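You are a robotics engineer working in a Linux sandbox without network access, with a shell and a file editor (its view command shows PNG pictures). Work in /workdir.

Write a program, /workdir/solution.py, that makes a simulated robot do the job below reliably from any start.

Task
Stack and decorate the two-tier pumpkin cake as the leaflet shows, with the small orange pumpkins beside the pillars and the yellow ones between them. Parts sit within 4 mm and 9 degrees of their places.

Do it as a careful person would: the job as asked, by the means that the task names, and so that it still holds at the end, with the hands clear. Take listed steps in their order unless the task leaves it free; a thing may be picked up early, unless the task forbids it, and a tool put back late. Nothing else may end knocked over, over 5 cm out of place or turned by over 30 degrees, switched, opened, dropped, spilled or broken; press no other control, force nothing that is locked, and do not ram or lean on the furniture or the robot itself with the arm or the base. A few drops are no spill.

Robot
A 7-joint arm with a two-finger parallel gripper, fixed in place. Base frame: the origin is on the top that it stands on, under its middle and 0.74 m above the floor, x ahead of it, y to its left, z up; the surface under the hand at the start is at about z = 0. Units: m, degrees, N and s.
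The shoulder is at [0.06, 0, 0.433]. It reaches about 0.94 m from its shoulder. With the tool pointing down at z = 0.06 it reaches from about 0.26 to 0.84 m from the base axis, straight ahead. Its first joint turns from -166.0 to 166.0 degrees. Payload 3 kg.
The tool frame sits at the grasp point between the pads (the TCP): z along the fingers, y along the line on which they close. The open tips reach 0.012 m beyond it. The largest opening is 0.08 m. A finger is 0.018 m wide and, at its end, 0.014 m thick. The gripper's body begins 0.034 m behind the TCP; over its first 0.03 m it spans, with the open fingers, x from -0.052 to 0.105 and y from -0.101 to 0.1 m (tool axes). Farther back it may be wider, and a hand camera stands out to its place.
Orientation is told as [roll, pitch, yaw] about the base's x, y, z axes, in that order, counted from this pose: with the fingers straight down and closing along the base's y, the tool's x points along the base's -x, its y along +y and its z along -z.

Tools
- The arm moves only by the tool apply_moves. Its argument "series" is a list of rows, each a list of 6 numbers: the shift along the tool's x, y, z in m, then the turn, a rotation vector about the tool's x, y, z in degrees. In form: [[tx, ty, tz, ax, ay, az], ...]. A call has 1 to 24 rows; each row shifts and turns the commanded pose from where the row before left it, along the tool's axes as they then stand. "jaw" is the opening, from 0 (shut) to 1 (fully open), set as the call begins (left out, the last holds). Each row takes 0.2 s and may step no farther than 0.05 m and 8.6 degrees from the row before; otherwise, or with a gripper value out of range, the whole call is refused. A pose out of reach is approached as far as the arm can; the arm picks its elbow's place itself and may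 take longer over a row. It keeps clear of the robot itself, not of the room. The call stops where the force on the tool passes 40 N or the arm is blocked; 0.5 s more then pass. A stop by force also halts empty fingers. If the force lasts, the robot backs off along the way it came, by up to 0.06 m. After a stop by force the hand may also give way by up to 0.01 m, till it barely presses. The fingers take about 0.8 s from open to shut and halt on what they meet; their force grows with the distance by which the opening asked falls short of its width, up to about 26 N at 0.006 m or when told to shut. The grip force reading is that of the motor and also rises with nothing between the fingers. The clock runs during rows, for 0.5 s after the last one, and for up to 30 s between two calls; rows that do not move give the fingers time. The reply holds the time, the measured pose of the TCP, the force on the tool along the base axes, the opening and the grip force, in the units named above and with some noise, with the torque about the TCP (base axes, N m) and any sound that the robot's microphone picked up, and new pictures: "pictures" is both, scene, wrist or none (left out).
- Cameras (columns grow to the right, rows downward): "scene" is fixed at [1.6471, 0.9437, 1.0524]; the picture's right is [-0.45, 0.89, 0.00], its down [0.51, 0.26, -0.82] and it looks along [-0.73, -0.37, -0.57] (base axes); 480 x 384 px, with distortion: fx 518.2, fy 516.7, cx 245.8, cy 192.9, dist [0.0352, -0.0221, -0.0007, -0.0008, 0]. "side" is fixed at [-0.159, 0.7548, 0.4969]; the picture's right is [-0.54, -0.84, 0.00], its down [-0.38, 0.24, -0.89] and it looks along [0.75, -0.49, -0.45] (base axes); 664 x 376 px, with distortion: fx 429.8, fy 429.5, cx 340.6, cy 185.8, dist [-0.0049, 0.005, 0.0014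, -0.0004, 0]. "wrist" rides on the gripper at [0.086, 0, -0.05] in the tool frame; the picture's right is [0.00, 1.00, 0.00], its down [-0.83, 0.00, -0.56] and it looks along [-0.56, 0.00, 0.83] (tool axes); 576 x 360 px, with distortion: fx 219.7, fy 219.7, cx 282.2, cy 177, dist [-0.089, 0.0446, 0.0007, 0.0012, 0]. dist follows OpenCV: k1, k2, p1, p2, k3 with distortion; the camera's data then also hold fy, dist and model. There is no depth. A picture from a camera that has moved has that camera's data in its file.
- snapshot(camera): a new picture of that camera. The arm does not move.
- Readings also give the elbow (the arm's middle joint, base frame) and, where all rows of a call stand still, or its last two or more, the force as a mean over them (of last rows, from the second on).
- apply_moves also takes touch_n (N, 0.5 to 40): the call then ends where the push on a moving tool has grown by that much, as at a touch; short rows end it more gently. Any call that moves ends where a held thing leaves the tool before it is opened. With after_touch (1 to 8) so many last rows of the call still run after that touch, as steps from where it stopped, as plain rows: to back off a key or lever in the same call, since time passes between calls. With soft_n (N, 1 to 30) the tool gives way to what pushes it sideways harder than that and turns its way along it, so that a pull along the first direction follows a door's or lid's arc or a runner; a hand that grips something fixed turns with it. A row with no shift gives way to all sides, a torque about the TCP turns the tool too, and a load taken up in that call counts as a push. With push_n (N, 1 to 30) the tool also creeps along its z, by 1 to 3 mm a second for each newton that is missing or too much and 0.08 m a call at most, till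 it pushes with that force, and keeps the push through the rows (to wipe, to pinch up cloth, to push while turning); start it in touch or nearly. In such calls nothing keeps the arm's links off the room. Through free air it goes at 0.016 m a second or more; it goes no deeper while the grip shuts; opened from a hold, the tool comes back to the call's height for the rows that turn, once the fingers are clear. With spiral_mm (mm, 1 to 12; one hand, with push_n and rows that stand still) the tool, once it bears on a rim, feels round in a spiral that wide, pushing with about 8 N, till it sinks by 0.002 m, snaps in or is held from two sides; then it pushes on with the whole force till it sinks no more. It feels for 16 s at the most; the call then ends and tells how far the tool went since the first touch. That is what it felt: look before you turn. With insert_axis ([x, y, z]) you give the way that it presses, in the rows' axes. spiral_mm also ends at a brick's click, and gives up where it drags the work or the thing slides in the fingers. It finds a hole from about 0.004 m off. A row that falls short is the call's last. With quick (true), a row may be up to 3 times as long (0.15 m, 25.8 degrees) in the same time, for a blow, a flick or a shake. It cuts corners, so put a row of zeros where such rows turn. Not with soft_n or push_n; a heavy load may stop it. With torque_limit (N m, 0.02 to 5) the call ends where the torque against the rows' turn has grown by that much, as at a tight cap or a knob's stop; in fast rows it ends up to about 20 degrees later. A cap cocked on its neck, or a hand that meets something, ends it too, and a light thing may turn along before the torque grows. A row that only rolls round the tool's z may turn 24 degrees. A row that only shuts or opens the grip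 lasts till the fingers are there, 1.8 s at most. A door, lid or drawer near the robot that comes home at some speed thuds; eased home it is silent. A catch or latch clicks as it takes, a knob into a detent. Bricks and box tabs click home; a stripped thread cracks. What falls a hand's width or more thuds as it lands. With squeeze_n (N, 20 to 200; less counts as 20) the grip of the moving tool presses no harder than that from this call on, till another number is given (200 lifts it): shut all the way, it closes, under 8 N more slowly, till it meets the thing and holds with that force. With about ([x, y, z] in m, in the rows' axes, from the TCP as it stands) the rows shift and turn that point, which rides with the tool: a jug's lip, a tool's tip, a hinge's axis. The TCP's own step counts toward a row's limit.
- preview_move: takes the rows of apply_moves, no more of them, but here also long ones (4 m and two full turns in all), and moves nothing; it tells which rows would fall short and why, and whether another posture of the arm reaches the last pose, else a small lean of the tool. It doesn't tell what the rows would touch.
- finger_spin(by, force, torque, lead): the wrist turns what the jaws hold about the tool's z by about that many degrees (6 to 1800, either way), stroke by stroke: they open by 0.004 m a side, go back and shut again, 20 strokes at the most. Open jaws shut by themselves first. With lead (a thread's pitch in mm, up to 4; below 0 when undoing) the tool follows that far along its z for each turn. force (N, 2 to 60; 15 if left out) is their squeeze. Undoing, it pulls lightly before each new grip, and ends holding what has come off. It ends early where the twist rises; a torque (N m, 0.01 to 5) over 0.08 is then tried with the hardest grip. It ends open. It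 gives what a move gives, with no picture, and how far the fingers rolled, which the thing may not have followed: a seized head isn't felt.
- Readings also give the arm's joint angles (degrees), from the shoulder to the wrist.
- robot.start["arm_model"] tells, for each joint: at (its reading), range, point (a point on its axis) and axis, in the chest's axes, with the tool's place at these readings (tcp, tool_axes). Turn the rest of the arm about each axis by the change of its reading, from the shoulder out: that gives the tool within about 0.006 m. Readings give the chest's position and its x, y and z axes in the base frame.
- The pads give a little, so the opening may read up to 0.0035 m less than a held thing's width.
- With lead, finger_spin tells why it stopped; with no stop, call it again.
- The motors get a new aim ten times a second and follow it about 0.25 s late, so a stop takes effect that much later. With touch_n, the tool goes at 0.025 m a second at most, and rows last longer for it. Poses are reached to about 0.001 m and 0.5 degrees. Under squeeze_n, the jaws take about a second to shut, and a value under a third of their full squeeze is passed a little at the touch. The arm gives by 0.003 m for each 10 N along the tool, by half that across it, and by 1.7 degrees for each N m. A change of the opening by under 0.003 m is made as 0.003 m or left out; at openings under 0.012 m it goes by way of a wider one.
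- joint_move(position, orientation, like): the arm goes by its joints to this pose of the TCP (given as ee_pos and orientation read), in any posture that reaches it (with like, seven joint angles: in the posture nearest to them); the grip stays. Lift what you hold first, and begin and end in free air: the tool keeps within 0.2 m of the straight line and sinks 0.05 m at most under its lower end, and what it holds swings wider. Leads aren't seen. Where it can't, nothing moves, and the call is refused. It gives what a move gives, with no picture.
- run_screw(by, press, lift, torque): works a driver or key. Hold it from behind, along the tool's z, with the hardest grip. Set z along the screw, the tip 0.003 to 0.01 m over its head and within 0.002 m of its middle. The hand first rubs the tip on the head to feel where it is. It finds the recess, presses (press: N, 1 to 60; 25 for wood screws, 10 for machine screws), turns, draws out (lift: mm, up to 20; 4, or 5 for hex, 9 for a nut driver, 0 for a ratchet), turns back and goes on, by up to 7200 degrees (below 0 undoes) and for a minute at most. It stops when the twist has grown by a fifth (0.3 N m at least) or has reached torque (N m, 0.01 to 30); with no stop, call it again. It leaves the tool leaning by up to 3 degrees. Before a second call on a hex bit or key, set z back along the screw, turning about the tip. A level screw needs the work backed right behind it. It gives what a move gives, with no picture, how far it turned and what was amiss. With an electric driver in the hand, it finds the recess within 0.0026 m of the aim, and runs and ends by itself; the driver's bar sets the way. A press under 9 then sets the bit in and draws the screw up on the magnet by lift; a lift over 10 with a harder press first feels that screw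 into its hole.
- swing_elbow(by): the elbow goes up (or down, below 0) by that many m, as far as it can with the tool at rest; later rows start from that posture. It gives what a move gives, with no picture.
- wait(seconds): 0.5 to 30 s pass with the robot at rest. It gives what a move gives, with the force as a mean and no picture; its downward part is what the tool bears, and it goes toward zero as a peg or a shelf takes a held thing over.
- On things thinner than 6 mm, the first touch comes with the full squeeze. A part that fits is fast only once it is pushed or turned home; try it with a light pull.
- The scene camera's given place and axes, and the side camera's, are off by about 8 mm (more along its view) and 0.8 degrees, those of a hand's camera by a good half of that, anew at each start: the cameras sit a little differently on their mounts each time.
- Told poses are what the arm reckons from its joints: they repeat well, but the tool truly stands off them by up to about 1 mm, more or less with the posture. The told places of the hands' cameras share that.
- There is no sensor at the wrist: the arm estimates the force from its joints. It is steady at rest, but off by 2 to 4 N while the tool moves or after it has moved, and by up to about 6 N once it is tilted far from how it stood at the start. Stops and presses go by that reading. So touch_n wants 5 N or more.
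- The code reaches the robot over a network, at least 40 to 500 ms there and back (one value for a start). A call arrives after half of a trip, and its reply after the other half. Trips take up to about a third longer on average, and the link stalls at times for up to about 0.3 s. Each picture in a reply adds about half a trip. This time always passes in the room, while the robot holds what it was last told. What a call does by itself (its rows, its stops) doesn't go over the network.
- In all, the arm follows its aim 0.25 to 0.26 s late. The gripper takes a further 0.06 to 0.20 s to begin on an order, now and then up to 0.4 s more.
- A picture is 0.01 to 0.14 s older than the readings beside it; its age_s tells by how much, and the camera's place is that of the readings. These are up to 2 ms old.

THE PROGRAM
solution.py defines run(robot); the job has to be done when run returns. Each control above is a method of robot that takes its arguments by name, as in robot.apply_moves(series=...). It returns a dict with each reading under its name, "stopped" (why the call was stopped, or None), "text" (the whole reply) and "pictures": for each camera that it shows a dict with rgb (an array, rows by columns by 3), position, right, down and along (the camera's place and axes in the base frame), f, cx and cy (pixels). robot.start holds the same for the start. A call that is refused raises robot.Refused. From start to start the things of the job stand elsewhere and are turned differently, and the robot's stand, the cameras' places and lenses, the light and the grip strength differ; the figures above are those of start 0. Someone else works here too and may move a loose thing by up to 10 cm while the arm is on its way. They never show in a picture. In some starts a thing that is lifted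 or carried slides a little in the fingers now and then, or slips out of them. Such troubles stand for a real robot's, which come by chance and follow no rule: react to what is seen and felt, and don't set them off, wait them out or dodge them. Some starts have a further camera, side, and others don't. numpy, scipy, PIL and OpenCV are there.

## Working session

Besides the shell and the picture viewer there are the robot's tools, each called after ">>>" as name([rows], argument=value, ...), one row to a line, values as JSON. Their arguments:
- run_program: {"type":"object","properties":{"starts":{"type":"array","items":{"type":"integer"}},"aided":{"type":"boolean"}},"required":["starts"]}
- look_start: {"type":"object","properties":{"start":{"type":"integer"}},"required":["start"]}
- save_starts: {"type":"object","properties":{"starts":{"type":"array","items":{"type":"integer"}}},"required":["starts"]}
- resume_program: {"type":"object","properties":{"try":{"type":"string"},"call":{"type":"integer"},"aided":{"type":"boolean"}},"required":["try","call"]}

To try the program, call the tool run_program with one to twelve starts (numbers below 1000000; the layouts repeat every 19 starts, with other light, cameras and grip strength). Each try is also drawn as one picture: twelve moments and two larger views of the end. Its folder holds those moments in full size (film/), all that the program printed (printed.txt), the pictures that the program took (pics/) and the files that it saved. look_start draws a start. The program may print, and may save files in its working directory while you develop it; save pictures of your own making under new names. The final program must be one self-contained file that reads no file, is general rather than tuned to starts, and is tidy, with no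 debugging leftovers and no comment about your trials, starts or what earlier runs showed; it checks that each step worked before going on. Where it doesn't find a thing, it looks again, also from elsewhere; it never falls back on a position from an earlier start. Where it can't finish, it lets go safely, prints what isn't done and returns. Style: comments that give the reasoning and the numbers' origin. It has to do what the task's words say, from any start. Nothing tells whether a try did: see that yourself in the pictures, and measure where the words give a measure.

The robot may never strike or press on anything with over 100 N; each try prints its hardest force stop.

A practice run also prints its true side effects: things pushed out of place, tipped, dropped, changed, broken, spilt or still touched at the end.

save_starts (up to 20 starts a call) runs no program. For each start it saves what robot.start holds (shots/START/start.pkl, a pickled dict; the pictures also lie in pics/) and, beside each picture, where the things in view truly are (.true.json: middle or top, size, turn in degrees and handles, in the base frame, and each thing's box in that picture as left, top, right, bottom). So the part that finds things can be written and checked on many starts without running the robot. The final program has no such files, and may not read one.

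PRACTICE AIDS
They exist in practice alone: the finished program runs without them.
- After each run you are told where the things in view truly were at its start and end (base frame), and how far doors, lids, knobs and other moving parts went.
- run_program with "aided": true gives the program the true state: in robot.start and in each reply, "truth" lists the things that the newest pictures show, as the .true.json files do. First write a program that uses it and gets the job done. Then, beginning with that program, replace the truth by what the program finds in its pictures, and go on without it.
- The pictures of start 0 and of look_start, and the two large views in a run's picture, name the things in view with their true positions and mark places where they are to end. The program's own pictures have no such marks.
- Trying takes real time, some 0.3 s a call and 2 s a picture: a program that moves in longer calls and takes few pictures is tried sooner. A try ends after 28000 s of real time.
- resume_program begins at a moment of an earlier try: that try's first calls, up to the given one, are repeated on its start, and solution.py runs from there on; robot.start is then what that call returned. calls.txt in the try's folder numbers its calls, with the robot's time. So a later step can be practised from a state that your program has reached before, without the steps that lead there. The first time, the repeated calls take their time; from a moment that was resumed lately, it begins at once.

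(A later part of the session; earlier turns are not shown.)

>>> run_program(starts=[334,335,336,337,338,339,340,341,342,343,344,345], aided=true)

```text
start 334: the program ran to its end; ended at 655 s after 501 calls; force stops 0; side effects: none; picture: runs/223_start334/film.png
truly, at the start (base frame, m): cake pillar middle [0.687, 0.38, 0.07], turned -169.0 degrees; cake pillar middle [0.751, 0.393, 0.07], turned -169.0 degrees; cake pillar middle [0.814, 0.406, 0.07], turned -169.0 degrees; small sugar pumpkin middle [0.223, 0.401, 0.036], turned -174.0 degrees; small sugar pumpkin middle [0.158, 0.394, 0.036], turned -174.0 degrees; small sugar pumpkin middle [0.165, 0.329, 0.036], turned -174.0 degrees; small sugar pumpkin middle [0.23, 0.336, 0.036], turned -174.0 degrees; small sugar pumpkin middle [0.093, 0.387, 0.036], turned -174.0 degrees; small sugar pumpkin middle [0.1, 0.322, 0.036], turned -174.0 degrees; small cake tier middle [0.781, 0.246, 0.073], turned -169.0 degrees; large sugar pumpkin middle [0.215, 0.239, 0.041], turned -174.0 degrees; cinnamon stick middle [0.13, 0.23, 0.032], turned -174.0 degrees; large cake tier middle [0.465, 0.255, 0.039], turned -180.0 degrees; cake leaflet middle [0.449, -0.026, 0.133], turned 178.0 degrees; tier board middle [0.774, 0.281, 0.026], turned -169.0 degrees
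truly, at the end (base frame, m): cake pillar middle [0.504, 0.278, 0.07], turned -90.0 degrees; cake pillar middle [0.426, 0.277, 0.07], turned -104.0 degrees; cake pillar middle [0.465, 0.211, 0.07], turned -123.0 degrees; small sugar pumpkin middle [0.535, 0.296, 0.08], turned 147.0 degrees; small sugar pumpkin middle [0.465, 0.336, 0.08], turned -170.0 degrees; small sugar pumpkin middle [0.465, 0.174, 0.08], turned -26.0 degrees; small sugar pumpkin middle [0.394, 0.214, 0.08], turned 141.0 degrees; small sugar pumpkin middle [0.395, 0.296, 0.08], turned -144.0 degrees; small sugar pumpkin middle [0.535, 0.215, 0.08], turned 34.0 degrees; small cake tier middle [0.464, 0.255, 0.148], turned -60.0 degrees; large sugar pumpkin middle [0.464, 0.255, 0.188], turned 106.0 degrees; cinnamon stick middle [0.464, 0.255, 0.221], turned -174.0 degrees; large cake tier middle [0.465, 0.255, 0.039], turned -180.0 degrees; cake leaflet middle [0.449, -0.026, 0.133], turned 178.0 degrees; decoration board middle [0.17, 0.284, 0.017], turned -174.0 degrees; tier board middle [0.774, 0.281, 0.026], turned -169.0 degrees

start 335: the program ran to its end; ended at 717 s after 499 calls; force stops 0; side effects: none; picture: runs/223_start335/film.png
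truly, at the start (base frame, m): cake pillar middle [0.702, 0.316, 0.07], turned 179.0 degrees; cake pillar middle [0.767, 0.315, 0.07], turned 179.0 degrees; cake pillar middle [0.832, 0.315, 0.07], turned 179.0 degrees; small sugar pumpkin middle [0.264, 0.366, 0.036], turned -178.0 degrees; small sugar pumpkin middle [0.199, 0.364, 0.036], turned -178.0 degrees; small sugar pumpkin middle [0.202, 0.299, 0.036], turned -178.0 degrees; small sugar pumpkin middle [0.267, 0.302, 0.036], turned -178.0 degrees; small sugar pumpkin middle [0.134, 0.362, 0.036], turned -178.0 degrees; small sugar pumpkin middle [0.137, 0.297, 0.036], turned -178.0 degrees; small cake tier middle [0.766, 0.165, 0.073], turned 179.0 degrees; large sugar pumpkin middle [0.245, 0.206, 0.041], turned -178.0 degrees; cinnamon stick middle [0.16, 0.203, 0.032], turned -178.0 degrees; cake leaflet middle [0.483, -0.079, 0.133], turned 178.0 degrees; large cake tier middle [0.465, 0.205, 0.039], turned -180.0 degrees
truly, at the end (base frame, m): cake pillar middle [0.504, 0.227, 0.07], turned -71.0 degrees; cake pillar middle [0.426, 0.228, 0.07], turned -113.0 degrees; cake pillar middle [0.465, 0.16, 0.07], turned -106.0 degrees; small sugar pumpkin middle [0.535, 0.245, 0.08], turned 142.0 degrees; small sugar pumpkin middle [0.465, 0.286, 0.08], turned -167.0 degrees; small sugar pumpkin middle [0.465, 0.124, 0.08], turned 77.0 degrees; small sugar pumpkin middle [0.395, 0.164, 0.08], turned 152.0 degrees; small sugar pumpkin middle [0.395, 0.245, 0.08], turned -118.0 degrees; small sugar pumpkin middle [0.535, 0.164, 0.08], turned 151.0 degrees; small cake tier middle [0.464, 0.206, 0.148], turned -60.0 degrees; large sugar pumpkin middle [0.464, 0.205, 0.188], turned 107.0 degrees; cinnamon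 stick middle [0.464, 0.205, 0.221], turned 143.0 degrees; large cake tier middle [0.465, 0.205, 0.039], turned -180.0 degrees; cake leaflet middle [0.483, -0.079, 0.133], turned 178.0 degrees; tier board middle [0.766, 0.2, 0.026], turned 179.0 degrees; decoration board middle [0.203, 0.254, 0.017], turned -178.0 degrees

start 336: the program ran to its end; ended at 730 s after 499 calls; force stops 0; side effects: none; picture: runs/223_start336/film.png
truly, at the start (base frame, m): cake pillar middle [0.664, 0.392, 0.07], turned 176.0 degrees; cake pillar middle [0.728, 0.387, 0.07], turned 176.0 degrees; cake pillar middle [0.793, 0.382, 0.07], turned 176.0 degrees; small sugar pumpkin middle [0.259, 0.391, 0.036], turned 175.0 degrees; small sugar pumpkin middle [0.194, 0.396, 0.036], turned 175.0 degrees; small sugar pumpkin middle [0.189, 0.331, 0.036], turned 175.0 degrees; small sugar pumpkin middle [0.253, 0.326, 0.036], turned 175.0 degrees; small sugar pumpkin middle [0.129, 0.402, 0.036], turned 175.0 degrees; small sugar pumpkin middle [0.124, 0.337, 0.036], turned 175.0 degrees; small cake tier middle [0.717, 0.237, 0.073], turned 176.0 degrees; large sugar pumpkin middle [0.221, 0.233, 0.041], turned 175.0 degrees; cinnamon stick middle [0.136, 0.24, 0.032], turned 175.0 degrees; cake leaflet middle [0.473, -0.028, 0.133], turned 180.0 degrees; large cake tier middle [0.465, 0.255, 0.039], turned -180.0 degrees; tier board middle [0.719, 0.272, 0.026], turned 176.0 degrees; decoration board middle [0.185, 0.287, 0.017], turned 175.0 degrees
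truly, at the end (base frame, m): cake pillar middle [0.426, 0.278, 0.07], turned -71.0 degrees; cake pillar middle [0.466, 0.21, 0.07], turned -137.0 degrees; cake pillar middle [0.504, 0.278, 0.07], turned -127.0 degrees; small sugar pumpkin middle [0.395, 0.296, 0.08], turned 176.0 degrees; small sugar pumpkin middle [0.395, 0.214, 0.08], turned 145.0 degrees; small sugar pumpkin middle [0.535, 0.296, 0.08], turned 156.0 degrees; small sugar pumpkin middle [0.536, 0.215, 0.08], turned 116.0 degrees; small sugar pumpkin middle [0.465, 0.174, 0.08], turned 10.0 degrees; small sugar pumpkin middle [0.465, 0.337, 0.08], turned -140.0 degrees; small cake tier middle [0.464, 0.255, 0.148], turned -60.0 degrees; large sugar pumpkin middle [0.464, 0.255, 0.188], turned 96.0 degrees; cinnamon stick middle [0.464, 0.255, 0.221], turned -149.0 degrees; large cake tier middle [0.465, 0.255, 0.039], turned -180.0 degrees; cake leaflet middle [0.473, -0.028, 0.133], turned 180.0 degrees; tier board middle [0.719, 0.272, 0.026], turned 176.0 degrees; decoration board middle [0.185, 0.287, 0.017], turned 175.0 degrees

start 337: the program ran to its end; ended at 969 s after 516 calls; force stops 0; side effects: none; picture: runs/223_start337/film.png
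truly, at the start (base frame, m): cake pillar middle [0.699, 0.346, 0.07], turned -156.0 degrees; cake pillar middle [0.758, 0.373, 0.07], turned -156.0 degrees; cake pillar middle [0.817, 0.4, 0.07], turned -156.0 degrees; small sugar pumpkin middle [0.231, 0.382, 0.036], turned -179.0 degrees; small sugar pumpkin middle [0.166, 0.38, 0.036], turned -179.0 degrees; small sugar pumpkin middle [0.167, 0.315, 0.036], turned -179.0 degrees; small sugar pumpkin middle [0.232, 0.317, 0.036], turned -179.0 degrees; small sugar pumpkin middle [0.101, 0.379, 0.036], turned -179.0 degrees; small sugar pumpkin middle [0.102, 0.314, 0.036], turned -179.0 degrees; small cake tier middle [0.82, 0.237, 0.073], turned -156.0 degrees; large sugar pumpkin middle [0.208, 0.221, 0.041], turned -179.0 degrees; cinnamon stick middle [0.123, 0.22, 0.032], turned -179.0 degrees; decoration board middle [0.168, 0.27, 0.017], turned -179.0 degrees; large cake tier middle [0.465, 0.255, 0.039], turned -180.0 degrees
truly, at the end (base frame, m): cake pillar middle [0.427, 0.278, 0.07], turned -138.0 degrees; cake pillar middle [0.466, 0.21, 0.07], turned -70.0 degrees; cake pillar middle [0.504, 0.278, 0.07], turned -112.0 degrees; small sugar pumpkin middle [0.395, 0.296, 0.08], turned -149.0 degrees; small sugar pumpkin middle [0.395, 0.215, 0.08], turned 137.0 degrees; small sugar pumpkin middle [0.535, 0.296, 0.08], turned 146.0 degrees; small sugar pumpkin middle [0.535, 0.215, 0.08], turned 122.0 degrees; small sugar pumpkin middle [0.466, 0.174, 0.08], turned 31.0 degrees; small sugar pumpkin middle [0.465, 0.336, 0.08], turned 146.0 degrees; small cake tier middle [0.465, 0.256, 0.148], turned -60.0 degrees; large sugar pumpkin middle [0.465, 0.256, 0.188], turned -164.0 degrees;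 cinnamon stick middle [0.465, 0.256, 0.221], turned -167.0 degrees; large cake tier middle [0.465, 0.255, 0.039], turned -180.0 degrees; cake leaflet middle [0.456, -0.033, 0.133], turned 177.0 degrees; decoration board middle [0.167, 0.27, 0.017], turned -179.0 degrees; tier board middle [0.806, 0.269, 0.026], turned -155.0 degrees

start 338: the program ran to its end; ended at 798 s after 500 calls; force stops 0; side effects: none; picture: runs/223_start338/film.png
truly, at the start (base frame, m): cake pillar middle [0.698, 0.315, 0.07], turned -166.0 degrees; cake pillar middle [0.762, 0.331, 0.07], turned -166.0 degrees; cake pillar middle [0.825, 0.347, 0.07], turned -166.0 degrees; small sugar pumpkin middle [0.254, 0.372, 0.036], turned -178.0 degrees; small sugar pumpkin middle [0.189, 0.37, 0.036], turned -178.0 degrees; small sugar pumpkin middle [0.191, 0.305, 0.036], turned -178.0 degrees; small sugar pumpkin middle [0.256, 0.307, 0.036], turned -178.0 degrees; small sugar pumpkin middle [0.124, 0.368, 0.036], turned -178.0 degrees; small sugar pumpkin middle [0.126, 0.303, 0.036], turned -178.0 degrees; small cake tier middle [0.798, 0.186, 0.073], turned -166.0 degrees; large sugar pumpkin middle [0.234, 0.212, 0.041], turned -178.0 degrees; cinnamon stick middle [0.149, 0.209, 0.032], turned -178.0 degrees; decoration board middle [0.193, 0.26, 0.017], turned -178.0 degrees
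truly, at the end (base frame, m): cake pillar middle [0.465, 0.16, 0.07], turned -46.0 degrees; cake pillar middle [0.504, 0.227, 0.07], turned -125.0 degrees; cake pillar middle [0.426, 0.227, 0.07], turned -59.0 degrees; small sugar pumpkin middle [0.465, 0.124, 0.08], turned 31.0 degrees; small sugar pumpkin middle [0.535, 0.165, 0.08], turned 92.0 degrees; small sugar pumpkin middle [0.395, 0.245, 0.08], turned 167.0 degrees; small sugar pumpkin middle [0.464, 0.286, 0.08], turned -167.0 degrees; small sugar pumpkin middle [0.535, 0.245, 0.08], turned 141.0 degrees; small sugar pumpkin middle [0.394, 0.164, 0.08], turned 76.0 degrees; small cake tier middle [0.464, 0.205, 0.148], turned -60.0 degrees; large sugar pumpkin middle [0.464, 0.206, 0.188], turned 107.0 degrees; cinnamon stick middle [0.464, 0.207, 0.221], turned 142.0 degrees; large cake tier middle [0.465, 0.205, 0.039], turned 180.0 degrees; cake leaflet middle [0.435, -0.077, 0.133], turned 178.0 degrees; decoration board middle [0.193, 0.26, 0.017], turned -178.0 degrees; tier board middle [0.79, 0.22, 0.026], turned -166.0 degrees

start 339: the program ran to its end; ended at 724 s after 494 calls; force stops 0; side effects: none; picture: runs/223_start339/film.png
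truly, at the start (base frame, m): cake pillar middle [0.676, 0.384, 0.07], turned -175.0 degrees; cake pillar middle [0.741, 0.389, 0.07], turned -175.0 degrees; cake pillar middle [0.806, 0.394, 0.07], turned -175.0 degrees; small sugar pumpkin middle [0.264, 0.368, 0.036], turned -177.0 degrees; small sugar pumpkin middle [0.199, 0.364, 0.036], turned -177.0 degrees; small sugar pumpkin middle [0.203, 0.299, 0.036], turned -177.0 degrees; small sugar pumpkin middle [0.268, 0.303, 0.036], turned -177.0 degrees; small sugar pumpkin middle [0.135, 0.361, 0.036], turned -177.0 degrees; small sugar pumpkin middle [0.138, 0.296, 0.036], turned -177.0 degrees; small cake tier middle [0.753, 0.24, 0.073], turned -175.0 degrees; large sugar pumpkin middle [0.247, 0.207, 0.041], turned -177.0 degrees; cinnamon stick middle [0.162, 0.202, 0.032], turned -177.0 degrees; decoration board middle [0.205, 0.255, 0.017], turned -177.0 degrees; large cake tier middle [0.465, 0.255, 0.039], turned 180.0 degrees
truly, at the end (base frame, m): cake pillar middle [0.426, 0.278, 0.07], turned -74.0 degrees; cake pillar middle [0.465, 0.21, 0.07], turned -119.0 degrees; cake pillar middle [0.504, 0.277, 0.07], turned -130.0 degrees; small sugar pumpkin middle [0.395, 0.296, 0.08], turned -147.0 degrees; small sugar pumpkin middle [0.395, 0.214, 0.08], turned 153.0 degrees; small sugar pumpkin middle [0.536, 0.296, 0.08], turned 148.0 degrees; small sugar pumpkin middle [0.535, 0.215, 0.08], turned 152.0 degrees; small sugar pumpkin middle [0.465, 0.174, 0.08], turned 33.0 degrees; small sugar pumpkin middle [0.465, 0.336, 0.08], turned -148.0 degrees; small cake tier middle [0.464, 0.256, 0.148], turned -60.0 degrees; large sugar pumpkin middle [0.464, 0.256, 0.188], turned 119.0 degrees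; cinnamon stick middle [0.464, 0.257, 0.221], turned 143.0 degrees; large cake tier middle [0.465, 0.255, 0.039], turned -180.0 degrees; cake leaflet middle [0.437, -0.025, 0.133], turned 178.0 degrees; tier board middle [0.751, 0.275, 0.026], turned -175.0 degrees; decoration board middle [0.205, 0.255, 0.017], turned -177.0 degrees

start 340: the program ran to its end; ended at 798 s after 494 calls; force stops 0; side effects: none; picture: runs/223_start340/film.png
truly, at the start (base frame, m): cake pillar middle [0.708, 0.326, 0.07], turned -165.0 degrees; cake pillar middle [0.771, 0.343, 0.07], turned -165.0 degrees; cake pillar middle [0.833, 0.36, 0.07], turned -165.0 degrees; small sugar pumpkin middle [0.266, 0.336, 0.036], turned 179.0 degrees; small sugar pumpkin middle [0.201, 0.338, 0.036], turned 179.0 degrees; small sugar pumpkin middle [0.2, 0.273, 0.036], turned 179.0 degrees; small sugar pumpkin middle [0.265, 0.271, 0.036], turned 179.0 degrees; small sugar pumpkin middle [0.136, 0.339, 0.036], turned 179.0 degrees; small sugar pumpkin middle [0.135, 0.274, 0.036], turned 179.0 degrees; small cake tier middle [0.81, 0.198, 0.073], turned -165.0 degrees; large sugar pumpkin middle [0.238, 0.177, 0.041], turned 179.0 degrees; cinnamon stick middle [0.153, 0.179, 0.032], turned 179.0 degrees; large cake tier middle [0.465, 0.205, 0.039], turned 180.0 degrees; decoration board middle [0.199, 0.228, 0.017], turned 179.0 degrees
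truly, at the end (base frame, m): cake pillar middle [0.504, 0.227, 0.07], turned -68.0 degrees; cake pillar middle [0.426, 0.227, 0.07], turned -94.0 degrees; cake pillar middle [0.465, 0.16, 0.07], turned -119.0 degrees; small sugar pumpkin middle [0.535, 0.245, 0.08], turned 153.0 degrees; small sugar pumpkin middle [0.465, 0.286, 0.08], turned -179.0 degrees; small sugar pumpkin middle [0.465, 0.124, 0.08], turned 43.0 degrees; small sugar pumpkin middle [0.394, 0.164, 0.08], turned 105.0 degrees; small sugar pumpkin middle [0.394, 0.245, 0.08], turned 149.0 degrees; small sugar pumpkin middle [0.535, 0.165, 0.08], turned 157.0 degrees; small cake tier middle [0.464, 0.205, 0.148], turned -59.0 degrees; large sugar pumpkin middle [0.464, 0.206, 0.188], turned 143.0 degrees; cinnamon stick middle [0.464, 0.206, 0.221], turned 127.0 degrees; large cake tier middle [0.465, 0.205, 0.039], turned -180.0 degrees; cake leaflet middle [0.417, -0.075, 0.133], turned -175.0 degrees; decoration board middle [0.199, 0.228, 0.017], turned 179.0 degrees; tier board middle [0.801, 0.232, 0.026], turned -165.0 degrees

start 341: the program ran to its end; ended at 726 s after 509 calls; force stops 0; side effects: none; picture: runs/223_start341/film.png
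truly, at the start (base frame, m): cake pillar middle [0.692, 0.386, 0.07], turned -179.0 degrees; cake pillar middle [0.757, 0.387, 0.07], turned -179.0 degrees; cake pillar middle [0.822, 0.388, 0.07], turned -179.0 degrees; small sugar pumpkin middle [0.262, 0.393, 0.036], turned 175.0 degrees; small sugar pumpkin middle [0.197, 0.399, 0.036], turned 175.0 degrees; small sugar pumpkin middle [0.191, 0.334, 0.036], turned 175.0 degrees; small sugar pumpkin middle [0.256, 0.328, 0.036], turned 175.0 degrees; small sugar pumpkin middle [0.132, 0.405, 0.036], turned 175.0 degrees; small sugar pumpkin middle [0.126, 0.34, 0.036], turned 175.0 degrees; small cake tier middle [0.759, 0.237, 0.073], turned -179.0 degrees; large sugar pumpkin middle [0.222, 0.236, 0.041], turned 175.0 degrees; cinnamon stick middle [0.137, 0.244, 0.032], turned 175.0 degrees; cake leaflet middle [0.488, -0.028, 0.133], turned 179.0 degrees; large cake tier middle [0.465, 0.255, 0.039], turned -180.0 degrees; tier board middle [0.758, 0.272, 0.026], turned -179.0 degrees
truly, at the end (base frame, m): cake pillar middle [0.465, 0.21, 0.07], turned -84.0 degrees; cake pillar middle [0.504, 0.278, 0.07], turned -123.0 degrees; cake pillar middle [0.426, 0.277, 0.07], turned -133.0 degrees; small sugar pumpkin middle [0.466, 0.174, 0.08], turned -4.0 degrees; small sugar pumpkin middle [0.535, 0.214, 0.08], turned 78.0 degrees; small sugar pumpkin middle [0.395, 0.295, 0.08], turned -112.0 degrees; small sugar pumpkin middle [0.465, 0.336, 0.08], turned -166.0 degrees; small sugar pumpkin middle [0.535, 0.295, 0.08], turned 177.0 degrees; small sugar pumpkin middle [0.395, 0.214, 0.08], turned 70.0 degrees; small cake tier middle [0.464, 0.255, 0.148], turned -61.0 degrees; large sugar pumpkin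 middle [0.464, 0.256, 0.188], turned 99.0 degrees; cinnamon stick middle [0.464, 0.255, 0.221], turned 123.0 degrees; large cake tier middle [0.465, 0.255, 0.039], turned -180.0 degrees; cake leaflet middle [0.488, -0.028, 0.133], turned 179.0 degrees; tier board middle [0.758, 0.272, 0.026], turned -179.0 degrees; decoration board middle [0.187, 0.289, 0.017], turned 175.0 degrees
TROUBLE pick the large pumpkin is not in the fingers

start 342: the program ran to its end; ended at 827 s after 513 calls; force stops 0; side effects: none; picture: runs/223_start342/film.png
truly, at the start (base frame, m): cake pillar middle [0.684, 0.355, 0.07], turned -177.0 degrees; cake pillar middle [0.749, 0.358, 0.07], turned -177.0 degrees; cake pillar middle [0.814, 0.362, 0.07], turned -177.0 degrees; small sugar pumpkin middle [0.262, 0.37, 0.036], turned -178.0 degrees; small sugar pumpkin middle [0.198, 0.368, 0.036], turned -178.0 degrees; small sugar pumpkin middle [0.2, 0.303, 0.036], turned -178.0 degrees; small sugar pumpkin middle [0.265, 0.305, 0.036], turned -178.0 degrees; small sugar pumpkin middle [0.133, 0.365, 0.036], turned -178.0 degrees; small sugar pumpkin middle [0.135, 0.3, 0.036], turned -178.0 degrees; small cake tier middle [0.757, 0.209, 0.073], turned -177.0 degrees; large sugar pumpkin middle [0.244, 0.21, 0.041], turned -178.0 degrees; cinnamon stick middle [0.159, 0.206, 0.032], turned -178.0 degrees; decoration board middle [0.202, 0.258, 0.017], turned -178.0 degrees; large cake tier middle [0.465, 0.255, 0.039], turned -180.0 degrees
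truly, at the end (base frame, m): cake pillar middle [0.465, 0.21, 0.07], turned -57.0 degrees; cake pillar middle [0.504, 0.278, 0.07], turned -130.0 degrees; cake pillar middle [0.426, 0.278, 0.07], turned -72.0 degrees; small sugar pumpkin middle [0.465, 0.174, 0.08], turned 33.0 degrees; small sugar pumpkin middle [0.535, 0.214, 0.08], turned 93.0 degrees; small sugar pumpkin middle [0.395, 0.296, 0.08], turned 167.0 degrees; small sugar pumpkin middle [0.464, 0.336, 0.08], turned -148.0 degrees; small sugar pumpkin middle [0.535, 0.296, 0.08], turned 144.0 degrees; small sugar pumpkin middle [0.394, 0.215, 0.08], turned 92.0 degrees; small cake tier middle [0.464, 0.256, 0.148], turned -60.0 degrees; large sugar pumpkin middle [0.464, 0.255, 0.188], turned 118.0 degrees; cinnamon stick middle [0.465, 0.256, 0.221], turned 153.0 degrees; large cake tier middle [0.465, 0.255, 0.039], turned 180.0 degrees; cake leaflet middle [0.465, -0.025, 0.133], turned 180.0 degrees; tier board middle [0.756, 0.244, 0.026], turned -177.0 degrees; decoration board middle [0.202, 0.258, 0.017], turned -178.0 degrees

start 343: the program ran to its end; ended at 797 s after 505 calls; force stops 0; side effects: none; picture: runs/223_start343/film.png
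truly, at the start (base frame, m): cake pillar middle [0.724, -0.263, 0.07], turned 140.0 degrees; cake pillar middle [0.773, -0.305, 0.07], turned 140.0 degrees; cake pillar middle [0.823, -0.348, 0.07], turned 140.0 degrees; small sugar pumpkin middle [0.424, 0.072, 0.036], turned 138.0 degrees; small sugar pumpkin middle [0.376, 0.116, 0.036], turned 138.0 degrees; small sugar pumpkin middle [0.332, 0.068, 0.036], turned 138.0 degrees; small sugar pumpkin middle [0.38, 0.024, 0.036], turned 138.0 degrees; small sugar pumpkin middle [0.328, 0.16, 0.036], turned 138.0 degrees; small sugar pumpkin middle [0.284, 0.112, 0.036], turned 138.0 degrees; small cake tier middle [0.676, -0.42, 0.073], turned 140.0 degrees; large sugar pumpkin middle [0.297, -0.029, 0.041], turned 138.0 degrees; cinnamon stick middle [0.235, 0.028, 0.032], turned 138.0 degrees; decoration board middle [0.302, 0.035, 0.017], turned 138.0 degrees
truly, at the end (base frame, m): cake pillar middle [0.462, -0.14, 0.07], turned -96.0 degrees; cake pillar middle [0.442, -0.216, 0.07], turned -169.0 degrees; cake pillar middle [0.517, -0.196, 0.07], turned -143.0 degrees; small sugar pumpkin middle [0.452, -0.105, 0.08], turned 173.0 degrees; small sugar pumpkin middle [0.395, -0.163, 0.08], turned 92.0 degrees; small sugar pumpkin middle [0.552, -0.205, 0.08], turned 172.0 degrees; small sugar pumpkin middle [0.495, -0.261, 0.08], turned 124.0 degrees; small sugar pumpkin middle [0.416, -0.241, 0.08], turned -92.0 degrees; small sugar pumpkin middle [0.531, -0.126, 0.08], turned 123.0 degrees; small cake tier middle [0.474, -0.183, 0.148], turned -105.0 degrees; large sugar pumpkin middle [0.473, -0.183, 0.188], turned 123.0 degrees; cinnamon stick middle [0.473, -0.184, 0.221], turned 171.0 degrees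; large cake tier middle [0.474, -0.184, 0.039], turned 135.0 degrees; cake leaflet middle [0.275, -0.379, 0.133], turned 134.0 degrees; decoration board middle [0.301, 0.035, 0.017], turned 138.0 degrees; tier board middle [0.699, -0.393, 0.026], turned 140.0 degrees

start 344: the program ran to its end; ended at 781 s after 498 calls; force stops 0; side effects: none; picture: runs/223_start344/film.png
truly, at the start (base frame, m): cake pillar middle [0.682, 0.393, 0.07], turned 175.0 degrees; cake pillar middle [0.747, 0.386, 0.07], turned 175.0 degrees; cake pillar middle [0.812, 0.38, 0.07], turned 175.0 degrees; small sugar pumpkin middle [0.234, 0.394, 0.036], turned -177.0 degrees; small sugar pumpkin middle [0.169, 0.39, 0.036], turned -177.0 degrees; small sugar pumpkin middle [0.173, 0.325, 0.036], turned -177.0 degrees; small sugar pumpkin middle [0.238, 0.329, 0.036], turned -177.0 degrees; small sugar pumpkin middle [0.104, 0.386, 0.036], turned -177.0 degrees; small sugar pumpkin middle [0.108, 0.322, 0.036], turned -177.0 degrees; small cake tier middle [0.733, 0.237, 0.073], turned 175.0 degrees; large sugar pumpkin middle [0.218, 0.233, 0.041], turned -177.0 degrees; cinnamon stick middle [0.134, 0.228, 0.032], turned -177.0 degrees; large cake tier middle [0.465, 0.255, 0.039], turned -180.0 degrees; decoration board middle [0.176, 0.28, 0.017], turned -177.0 degrees; cake leaflet middle [0.403, -0.033, 0.133], turned 173.0 degrees
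truly, at the end (base frame, m): cake pillar middle [0.504, 0.277, 0.07], turned -140.0 degrees; cake pillar middle [0.426, 0.278, 0.07], turned -142.0 degrees; cake pillar middle [0.465, 0.21, 0.07], turned -95.0 degrees; small sugar pumpkin middle [0.535, 0.295, 0.08], turned 143.0 degrees; small sugar pumpkin middle [0.465, 0.337, 0.08], turned -166.0 degrees; small sugar pumpkin middle [0.465, 0.174, 0.08], turned -12.0 degrees; small sugar pumpkin middle [0.395, 0.214, 0.08], turned 153.0 degrees; small sugar pumpkin middle [0.395, 0.296, 0.08], turned -147.0 degrees; small sugar pumpkin middle [0.535, 0.215, 0.08], turned 33.0 degrees; small cake tier middle [0.464, 0.256, 0.148], turned -60.0 degrees; large sugar pumpkin middle [0.465, 0.255, 0.188], turned 104.0 degrees; cinnamon stick middle [0.465, 0.255, 0.221], turned -177.0 degrees; large cake tier middle [0.465, 0.255, 0.039], turned 180.0 degrees; cake leaflet middle [0.403, -0.033, 0.133], turned 173.0 degrees; tier board middle [0.736, 0.272, 0.026], turned 175.0 degrees; decoration board middle [0.176, 0.28, 0.017], turned -177.0 degrees

start 345: the program ran to its end; ended at 1142 s after 630 calls; force stops 0; side effects: cake upper broken; picture: runs/223_start345/film.png
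truly, at the start (base frame, m): cake pillar middle [0.659, 0.374, 0.07], turned -175.0 degrees; cake pillar middle [0.724, 0.38, 0.07], turned -175.0 degrees; cake pillar middle [0.789, 0.385, 0.07], turned -175.0 degrees; small sugar pumpkin middle [0.244, 0.382, 0.036], turned -170.0 degrees; small sugar pumpkin middle [0.18, 0.371, 0.036], turned -170.0 degrees; small sugar pumpkin middle [0.191, 0.307, 0.036], turned -170.0 degrees; small sugar pumpkin middle [0.255, 0.318, 0.036], turned -170.0 degrees; small sugar pumpkin middle [0.116, 0.36, 0.036], turned -170.0 degrees; small sugar pumpkin middle [0.127, 0.296, 0.036], turned -170.0 degrees; small cake tier middle [0.736, 0.23, 0.073], turned -175.0 degrees; large sugar pumpkin middle [0.247, 0.22, 0.041], turned -170.0 degrees; cinnamon stick middle [0.164, 0.206, 0.032], turned -170.0 degrees; cake leaflet middle [0.487, -0.025, 0.133], turned -176.0 degrees; large cake tier middle [0.465, 0.255, 0.039], turned -180.0 degrees
truly, at the end (base frame, m): cake pillar middle [0.504, 0.277, 0.07], turned -125.0 degrees; cake pillar middle [0.426, 0.278, 0.07], turned -118.0 degrees; cake pillar middle [0.465, 0.21, 0.07], turned -106.0 degrees; small sugar pumpkin middle [0.535, 0.295, 0.08], turned 135.0 degrees; small sugar pumpkin middle [0.465, 0.336, 0.08], turned -166.0 degrees; small sugar pumpkin middle [0.465, 0.173, 0.08], turned -5.0 degrees; small sugar pumpkin middle [0.395, 0.215, 0.08], turned 161.0 degrees; small sugar pumpkin middle [0.395, 0.296, 0.08], turned -109.0 degrees; small sugar pumpkin middle [0.536, 0.214, 0.08], turned 161.0 degrees; small cake tier middle [0.464, 0.256, 0.146], turned -60.0 degrees; large sugar pumpkin middle [0.247, 0.22, 0.041], turned -170.0 degrees; cinnamon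 stick middle [0.164, 0.206, 0.032], turned -170.0 degrees; large cake tier middle [0.465, 0.255, 0.039], turned 180.0 degrees; cake leaflet middle [0.487, -0.025, 0.133], turned -176.0 degrees; tier board middle [0.734, 0.266, 0.026], turned -175.0 degrees; decoration board middle [0.199, 0.263, 0.017], turned -170.0 degrees
TROUBLE stack_tier the small tier sits loosely in the grip
TROUBLE stack_tier the small tier sits loosely in the grip
TROUBLE stack_tier the small tier does not sit on its pillars
TROUBLE stack_tier the small tier does not sit on its pillars
TROUBLE stack_tier the small tier does not sit on its pillars
TROUBLE stack_tier the small tier does not sit on its pillars
TROUBLE stack_tier the small tier does not sit on its pillars
TROUBLE stack_tier the small tier does not sit on its pillars
TROUBLE stack_tier the small tier does not sit on its pillars
Stopped: the small tier does not sit on its pillars. Not done: large pumpkin, cinnamon stick
```

```bash
cd /workdir; grep -n "" runs/223_start345/log.txt | sed -n '31,70p' | grep -v "overview\|back_off" | cut -c1-190; grep -h "sandwich_force" runs/2[012]*/log.txt | awk '{print $4,$5,$6}' | sort | uniq -c | sort -k2,2 -k4,4n | awk '{printf "%s×(%s %s %s) ",$1,$2,$3,$4}'; echo; grep "pick pillar" runs/223_start345/log.txt | cut -c1-60; grep -o "'strength.*" runs/223_start345/state3*stack*
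```

```text
31:  575 c341 set_in [ 1.1 -0.1] [0.058, 0.102] 0
32:  578 c343 locate_cake [464.7 255.1   0. ] 149.7
33:  585 c346 measure_tier [-0.1 -0.2  0. ] 94.6 ([0.736, 0.23, 0.073], -175.0, 0)
34:  606 c357 measure_tier [-5.3 -4.7  0. ] 94.6 ([0.731, 0.226, 0.073], -175.0, 0)
35:  646 c377    STOP apply_moves stopped in row 3: the held thing left the tool; the commanded pose is  [2.6, -2.6, 2.9]
36:  657 c384 sandwich_force 0.0475 0.0471 1.8
37:  657 c384 TROUBLE in stack_tier the small tier sits loosely in the grip pic 37
38:  677 c395 return_tier 
41:  687 c399 locate_cake [464.7 255.2   0. ] 269.7
42:  696 c403 look_at_boards [] 2 True pics 42
43:  700 c405 locate_cake [464.4 255.    0. ] 29.7
44:  706 c408 measure_tier [2.9 2.2 0. ] 94.6 ([0.74, 0.232, 0.071], -175.0, 0)
45:  727 c419 measure_tier [-4.3 -3.5  0. ] 94.6 ([0.733, 0.226, 0.071], -174.0, 0)
46:  748 c430 measure_tier [-7.8 -4.8  0. ] 94.6 ([0.729, 0.225, 0.071], -174.0, 0)
47:  790 c452    STOP apply_moves stopped in row 2: the held thing left the tool; the commanded pose is  [3.5, -1.5, -1.2]
48:  801 c459 sandwich_force 0.0455 0.0459 2.1
49:  801 c459 TROUBLE in stack_tier the small tier sits loosely in the grip pic 46
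50:  821 c470 return_tier 
53:  830 c474 locate_cake [464.7 255.1   0. ] 29.7
54:  840 c478 look_at_boards [] 2 True pics 51
55:  844 c480 locate_cake [464.5 255.    0. ] 149.8
56:  850 c483 measure_tier [-0.3  0.5  0. ] 94.7 ([0.738, 0.231, 0.071], -174.0, 0)
57:  869 c492 measure_tier [-6.5 -4.1  0. ] 94.7 ([0.731, 0.226, 0.071], -174.0, 0)
58:  912 c514    STOP apply_moves stopped in row 3: the held thing left the tool; the commanded pose is  [1.1, -2.1, 2.0]
59:  923 c521 sandwich_force 0.0435 0.042 4.5
60:  925 c523 sight_held_tier [  0.  -27.5  39.4] [-0.  57.3  0.9] 60 0.0423 4.9 ([0.743, 0.234, 0.082], -175.0, 19) [ 18.  51.  -4. 107. 156.  52. -77.]
61:  928 c525 sight_held_tier [  0.1 -27.5  39.4] [-0.  57.3  0.9] 60 0.0423 5.2 ([0.743, 0.235, 0.09], -175.0, 18) [ 18.  50.  -4. 108. 156.  53. -78.]
62:  932 c527 sight_held_tier [  0.2 -27.2  39.3] [-0.1 57.3  0.9] 60 0.0423 5.6 ([0.744, 0.235, 0.11], -174.0, 15) [ 18.  48.  -4. 110. 156.  56. -78.]
63:  936 c529 sight_held_tier [  0.2 -27.3  39.3] [-0.  57.3  0.8] 60 0.0423 5.1 ([0.744, 0.235, 0.21], -174.0, 15) [ 18.  34.  -3. 116. 154.  48. -75.]
64:  962 c538 sight_held_tier [  0.9 -27.9  38.2] [-0.2 57.3  0.9] 60 0.0423 5.3 ([0.457, 0.26, 0.221], -60.0, 21) [ 18.  38.  -6. 102.  43. 102. -66.]
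65:  998 c558 TROUBLE in stack_tier the small tier does not sit on its pillars pic 63
68: 1005 c562 locate_cake [463.7 255.    0. ] 149.8
69: 1010 c564 look_at_boards [] 2 False pics 67
70: 1022 c570 TROUBLE in stack_tier the small tier does not sit on its pillars pic 69
1×(0.0435 0.042 4.5) 1×(0.0455 0.0459 2.1) 1×(0.0455 0.0459 2.8) 1×(0.0475 0.0471 1.8) 1×(0.0475 0.0474 2.0) 1×(0.0475 0.0478 2.5) 1×(0.0475 0.048 2.5) 1×(0.0475 0.0482 2.5) 1×(0.0475 0.0483 2.5) 1×(0.0475 0.0476 2.6) 1×(0.0475 0.0477 2.6) 1×(0.0475 0.0478 2.6) 1×(0.0475 0.0479 2.6) 1×(0.0475 0.048 2.6) 2×(0.0475 0.0482 2.6) 2×(0.0475 0.0483 2.6) 1×(0.0475 0.0481 2.7) 1×(0.0475 0.0482 2.7) 1×(0.0475 0.0484 2.7) 2×(0.0475 0.0478 2.7) 3×(0.0475 0.0476 2.7) 1×(0.0475 0.0478 2.8) 1×(0.0475 0.048 2.8) 1×(0.0475 0.0481 2.8) 1×(0.0475 0.0482 2.8) 2×(0.0475 0.0477 2.8) 2×(0.0475 0.0479 2.8) 5×(0.0475 0.0483 2.8) 1×(0.0475 0.0476 2.9) 1×(0.0475 0.0483 2.9) 1×(0.0475 0.0485 2.9) 2×(0.0475 0.0477 2.9) 2×(0.0475 0.0478 2.9) 2×(0.0475 0.0479 2.9) 2×(0.0475 0.0482 2.9) 3×(0.0475 0.0481 2.9) 1×(0.0475 0.0482 3.0) 1×(0.0475 0.0483 3.0) 1×(0.0475 0.0484 3.0) 2×(0.0475 0.0477 3.0) 1×(0.0475 0.0481 3.1) 1×(0.0475 0.0485 3.1) 2×(0.0475 0.048 3.1) 2×(0.0475 0.0482 3.1) 3×(0.0475 0.0477 3.1) 4×(0.0475 0.0478 3.1) 6×(0.0475 0.0479 3.1) 1×(0.0475 0.0476 3.2) 1×(0.0475 0.0478 3.2) 2×(0.0475 0.0483 3.2) 3×(0.0475 0.0477 3.2) 3×(0.0475 0.048 3.2) 3×(0.0475 0.0481 3.2) 5×(0.0475 0.0479 3.2) 1×(0.0475 0.0477 3.3) 1×(0.0475 0.048 3.3) 2×(0.0475 0.0479 3.3) 3×(0.0475 0.0478 3.3) 1×(0.0475 0.0475 3.4) 1×(0.0475 0.0477 3.4) 1×(0.0475 0.0478 3.4) 1×(0.0475 0.0475 3.5) 1×(0.0475 0.0479 3.5) 1×(0.0475 0.0465 3.7) 1×(0.0475 0.0476 3.7) 1×(0.0475 0.0464 3.9) 1×(0.0475 0.0461 4.2) 1×(0.0475 0.0454 5.2) 
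   50 c22 pick pillar 0.0153 [ 30.  42.   2. 100.  14.  26. 
  110 c55 pick pillar 0.0147 [ 28.  52.   1.  79.  16.  39. 
  179 c94 pick pillar 0.0153 [ 26.  66.   1.  55.  10.  47. 
'strength': 31.1}
```

```bash
cd /workdir; sed -n 95,214p src/p1_arm.py | grep -n "def jaws" -B3 -A48; grep -n "jaw 0.04[0-9][0-9]\|jaw 0.05" runs/223_start345/all.txt | tail -8 | cut -c1-140
```

```text
89-        if self.reply['stopped']:
90-            self.aim, self.trim = (self.p, self.R), np.zeros(3)
91-
92:    def jaws(self, opening, **options):
93-        self.stay(3, jaw=float(np.clip(opening / FULL_OPENING, 0, 1)), **options)
94-
95-    def order_rounded_down(self, opening):
96-        """The order near `opening` that the jaws, coming from fully open, overshoot the most.
97-
98-        They stop on a grid of whole mm whose zero wanders from grip to grip; halving finds the
99-        order that is only just rounded down. The jaws must be in free air, and end open.
100-        """
101-        def reached(order):
102-            self.jaws(order)
103-            width = self.width
104-            self.jaws(FULL_OPENING)
105-            return width
106-
107-        low, high, width = opening, opening + 0.001, reached(opening)
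108-        for _ in range(4):
109-            middle = (low + high) / 2
110-            low, high = (low, middle) if reached(middle) > width + 0.0005 else (middle, high)
111-        return low - 0.00003
112-
113-    def wait(self, seconds):
114-        self.reply = self.robot.wait(seconds=seconds)
115-
116-    def picture(self):
117-        """A still row first: a picture is up to 0.14 s older than the pose that comes with it."""
118-        self.stay(pictures='wrist')
119-        return self.reply['pictures']['wrist']
120-
452:452 apply 3 jaw 0.0454 791.9 [0.713, 0.2137, 0.0951] [70.6, 0.1, -55.6] [3.5, -1.5, -1.2] 0.0396 13.5 stopped in row 2: the held thing l
461:461 apply 3 jaw 0.0550 804.0 [0.7135, 0.214, 0.0953] [70.7, 0.1, -55.6] [2.8, -1.5, 0.9] 0.0549 0.8  [18, 51, -4, 106, 156, 50, -78]
493:493 apply 3 jaw 0.0429 871.4 [0.7554, 0.2659, 0.2388] [0.1, 12.8, -0.2] [0.8, 2.3, 0.0] 0.0426 0.0  [20, 59, -1, 52, 6, 81, 18]
495:495 apply 3 jaw 0.0434 875.3 [0.7554, 0.2659, 0.2387] [0.1, 12.8, -0.2] [0.9, 2.2, 0.0] 0.0435 0.0  [20, 59, -1, 52, 6, 81, 18]
497:497 apply 3 jaw 0.0431 879.1 [0.7555, 0.2659, 0.2396] [0.1, 12.8, -0.2] [0.6, 2.5, -0.2] 0.0426 0.2  [20, 59, -1, 52, 5, 81, 18]
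499:499 apply 3 jaw 0.0433 883.0 [0.7555, 0.2659, 0.2395] [0.1, 12.8, -0.2] [0.5, 2.5, -0.2] 0.0435 0.2  [20, 59, -1, 52, 5, 81, 18]
501:501 apply 3 jaw 0.0432 887.2 [0.7556, 0.2659, 0.2394] [0.1, 12.8, -0.2] [0.5, 2.5, -0.3] 0.0435 0.0  [20, 59, -1, 52, 5, 81, 18]
514:514 apply 3 jaw 0.0431 913.6 [0.7148, 0.2146, 0.0953] [70.6, 0.0, -55.4] [1.1, -2.1, 2.0] 0.0417 3.5 stopped in row 3: the held thing le
```

```bash
cd /workdir; awk '$1>=357 && $1<=386 || $1>=449 && $1<=459|| $1>=511 && $1<=521' runs/223_start345/all.txt | cut -d' ' -f1-24 | sed 's/\[[^]]*\] \[[^]]*\] //' | cut -c1-120; grep -l "held thing left" runs/2*/log.txt | xargs grep -B1 "sandwich_force" | grep STOP | cut -c1-110
```

```text
357 apply 1  606.1 [1.7, 0.7, 1.0] 0.0795 0.0  [20, 60, -1, 52, 5, 81, 18]
358 apply 3 jaw 0.0469 608.4 [1.7, 0.7, 0.9] 0.0465 0.1  [20, 60, -1, 52, 5, 81,
359 apply 3 jaw 0.0800 610.3 [1.6, 0.7, 1.0] 0.0795 0.1  [20, 60, -1, 52, 5, 81,
360 apply 3 jaw 0.0474 612.2 [1.7, 0.6, 1.0] 0.0477 0.0  [20, 60, -1, 52, 5, 81,
361 apply 3 jaw 0.0800 614.1 [1.7, 0.6, 0.9] 0.0795 0.0  [20, 60, -1, 52, 5, 81,
362 apply 3 jaw 0.0471 616.0 [1.7, 0.5, 0.9] 0.0465 0.1  [20, 60, -1, 52, 5, 81,
363 apply 3 jaw 0.0800 618.0 [1.6, 0.6, 0.9] 0.0795 0.0  [20, 60, -1, 52, 5, 81,
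364 apply 3 jaw 0.0473 619.9 [1.6, 0.6, 0.9] 0.0477 0.2  [20, 60, -1, 52, 5, 81,
365 apply 3 jaw 0.0800 621.9 [1.5, 0.7, 0.9] 0.0795 0.1  [20, 60, -1, 52, 5, 81,
366 apply 3 jaw 0.0472 623.8 [1.5, 0.6, 1.0] 0.0477 0.0  [20, 60, -1, 52, 5, 81,
367 apply 3 jaw 0.0800 625.7 [1.7, 0.5, 0.9] 0.0795 0.1  [20, 60, -1, 52, 5, 81,
368 joint 0  630.1 [2.8, -1.0, 0.2] 0.0795 0.1  [18, 32, -1, 114, 142, 24, -64]
369 apply 17  634.5 [2.0, -0.4, 2.3] 0.0795 0.0  [20, 46, -4, 108, 149, 31, -70]
370 apply 1  635.6 [1.8, -0.2, 2.0] 0.0795 0.0  [20, 46, -4, 108, 149, 31, -70]
371 apply 7  638.1 [0.9, -1.0, 2.3] 0.0798 0.3  [20, 50, -4, 104, 150, 33, -71]
372 apply 3  639.7 [2.3, -0.8, 1.4] 0.0795 0.1  [20, 51, -4, 103, 152, 36, -72]
373 apply 2  641.0 [0.7, 0.3, 1.7] 0.0795 0.0  [20, 52, -4, 102, 152, 38, -73]
374 apply 3  642.5 [2.1, 0.5, 1.6] 0.0795 0.0  [20, 52, -4, 102, 153, 39, -74]
375 apply 6  644.6 [2.8, -0.7, 0.4] 0.0798 1.0  [18, 51, -3, 105, 155, 47, -77]
376 apply 3  646.1 [3.0, -1.7, 1.8] 0.0798 0.6  [18, 51, -3, 106, 156, 50, -78]
377 apply 3 jaw 0.0471 647.8 [2.6, -2.6, 2.9] 0.0426 16.5 stopped in row 3: the held thing
378 wait 0  650.2 [3.2, -1.8, 2.3] 0.0471 1.9  [18, 51, -3, 106, 156, 50, -78]
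379 apply 1  651.4 [3.3, -1.9, 2.2] 0.0471 1.7  [18, 51, -3, 106, 156, 50, -78]
380 apply 1  652.6 [3.4, -1.8, 2.0] 0.0471 1.9  [18, 51, -3, 106, 156, 50, -78]
381 apply 1  653.7 [3.4, -1.7, 2.0] 0.0471 1.5  [18, 51, -3, 106, 156, 50, -78]
382 apply 1  654.8 [3.6, -1.7, 2.0] 0.0471 2.0  [18, 51, -3, 106, 156, 50, -78]
383 apply 1  655.9 [3.5, -1.8, 1.9] 0.0471 1.7  [18, 51, -3, 106, 156, 50, -78]
384 apply 1  657.0 [3.5, -1.8, 1.9] 0.0471 2.3  [18, 51, -3, 106, 156, 50, -78]
385 apply 1  658.1 [3.9, -1.8, 2.2] 0.0474 1.5  [18, 51, -3, 106, 156, 50, -78]
386 apply 3 jaw 0.0550 660.0 [3.4, -2.1, 1.5] 0.0555 0.9  [18, 51, -3, 106, 156, 50,
449 apply 3  786.6 [3.7, -1.9, 1.3] 0.0801 0.0  [20, 52, -4, 102, 153, 39, -74]
450 apply 6  788.7 [4.6, -1.4, -0.3] 0.0801 0.0  [19, 51, -4, 105, 155, 47, -76]
451 apply 3  790.2 [3.2, -2.9, -0.2] 0.0801 0.1  [18, 51, -4, 106, 156, 50, -78]
452 apply 3 jaw 0.0454 791.9 [3.5, -1.5, -1.2] 0.0396 13.5 stopped in row 2: the held thing
453 wait 0  794.3 [3.0, -1.0, 1.8] 0.0459 1.6  [18, 51, -4, 106, 156, 50, -78]
454 apply 1  795.5 [3.1, -1.0, 1.9] 0.0459 2.2  [18, 51, -4, 106, 156, 50, -78]
455 apply 1  796.5 [2.9, -0.9, 1.8] 0.0459 1.8  [18, 51, -4, 106, 156, 50, -78]
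456 apply 1  797.8 [3.1, -1.0, 2.0] 0.0459 2.3  [18, 51, -4, 106, 156, 50, -78]
457 apply 1  798.9 [3.0, -0.9, 1.9] 0.0459 2.3  [18, 51, -4, 106, 156, 50, -78]
458 apply 1  800.0 [3.0, -1.0, 1.8] 0.0459 1.9  [18, 51, -4, 106, 156, 50, -78]
459 apply 1  801.1 [3.0, -1.0, 1.9] 0.0459 1.9  [18, 51, -4, 106, 156, 50, -78]
511 apply 3  908.3 [1.9, -2.9, 0.6] 0.0795 0.1  [20, 52, -4, 102, 153, 39, -73]
512 apply 6  910.4 [1.3, -3.2, 0.7] 0.0798 0.1  [19, 51, -4, 105, 155, 47, -76]
513 apply 3  911.9 [-0.5, -5.3, 2.4] 0.0798 0.1  [19, 51, -4, 106, 156, 50, -77]
514 apply 3 jaw 0.0431 913.6 [1.1, -2.1, 2.0] 0.0417 3.5 stopped in row 3: the held thing
515 wait 0  916.0 [0.8, -2.5, 2.0] 0.042 4.2  [19, 51, -4, 106, 156, 50, -77]
516 apply 1  917.1 [0.8, -2.5, 2.1] 0.042 4.2  [19, 51, -4, 106, 156, 50, -77]
517 apply 1  918.2 [0.8, -2.4, 2.1] 0.042 4.8  [19, 51, -4, 106, 156, 50, -77]
518 apply 1  919.3 [0.9, -2.4, 2.0] 0.042 4.9  [19, 51, -4, 106, 156, 50, -77]
519 apply 1  920.4 [0.8, -2.3, 2.0] 0.042 4.1  [19, 52, -4, 106, 156, 50, -77]
520 apply 1  921.6 [0.9, -2.3, 1.9] 0.042 4.4  [19, 52, -4, 106, 156, 50, -77]
521 apply 1  922.8 [0.9, -2.3, 1.9] 0.042 4.7  [19, 52, -4, 106, 156, 50, -77]
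runs/217_start285/log.txt-  547 c382    STOP apply_moves stopped in row 3: the held thing left the tool; the c
runs/218_start291/log.txt-  578 c381    STOP apply_moves stopped in row 2: the held thing left the tool; the c
runs/221_start326/log.txt-  569 c381    STOP apply_moves stopped in row 2: the held thing left the tool; the c
runs/223_start334/log.txt-  507 c385    STOP apply_moves stopped in row 3: the held thing left the tool; the c
runs/223_start345/log.txt-  646 c377    STOP apply_moves stopped in row 3: the held thing left the tool; the c
runs/223_start345/log.txt-  790 c452    STOP apply_moves stopped in row 2: the held thing left the tool; the c
runs/223_start345/log.txt-  912 c514    STOP apply_moves stopped in row 3: the held thing left the tool; the c
```

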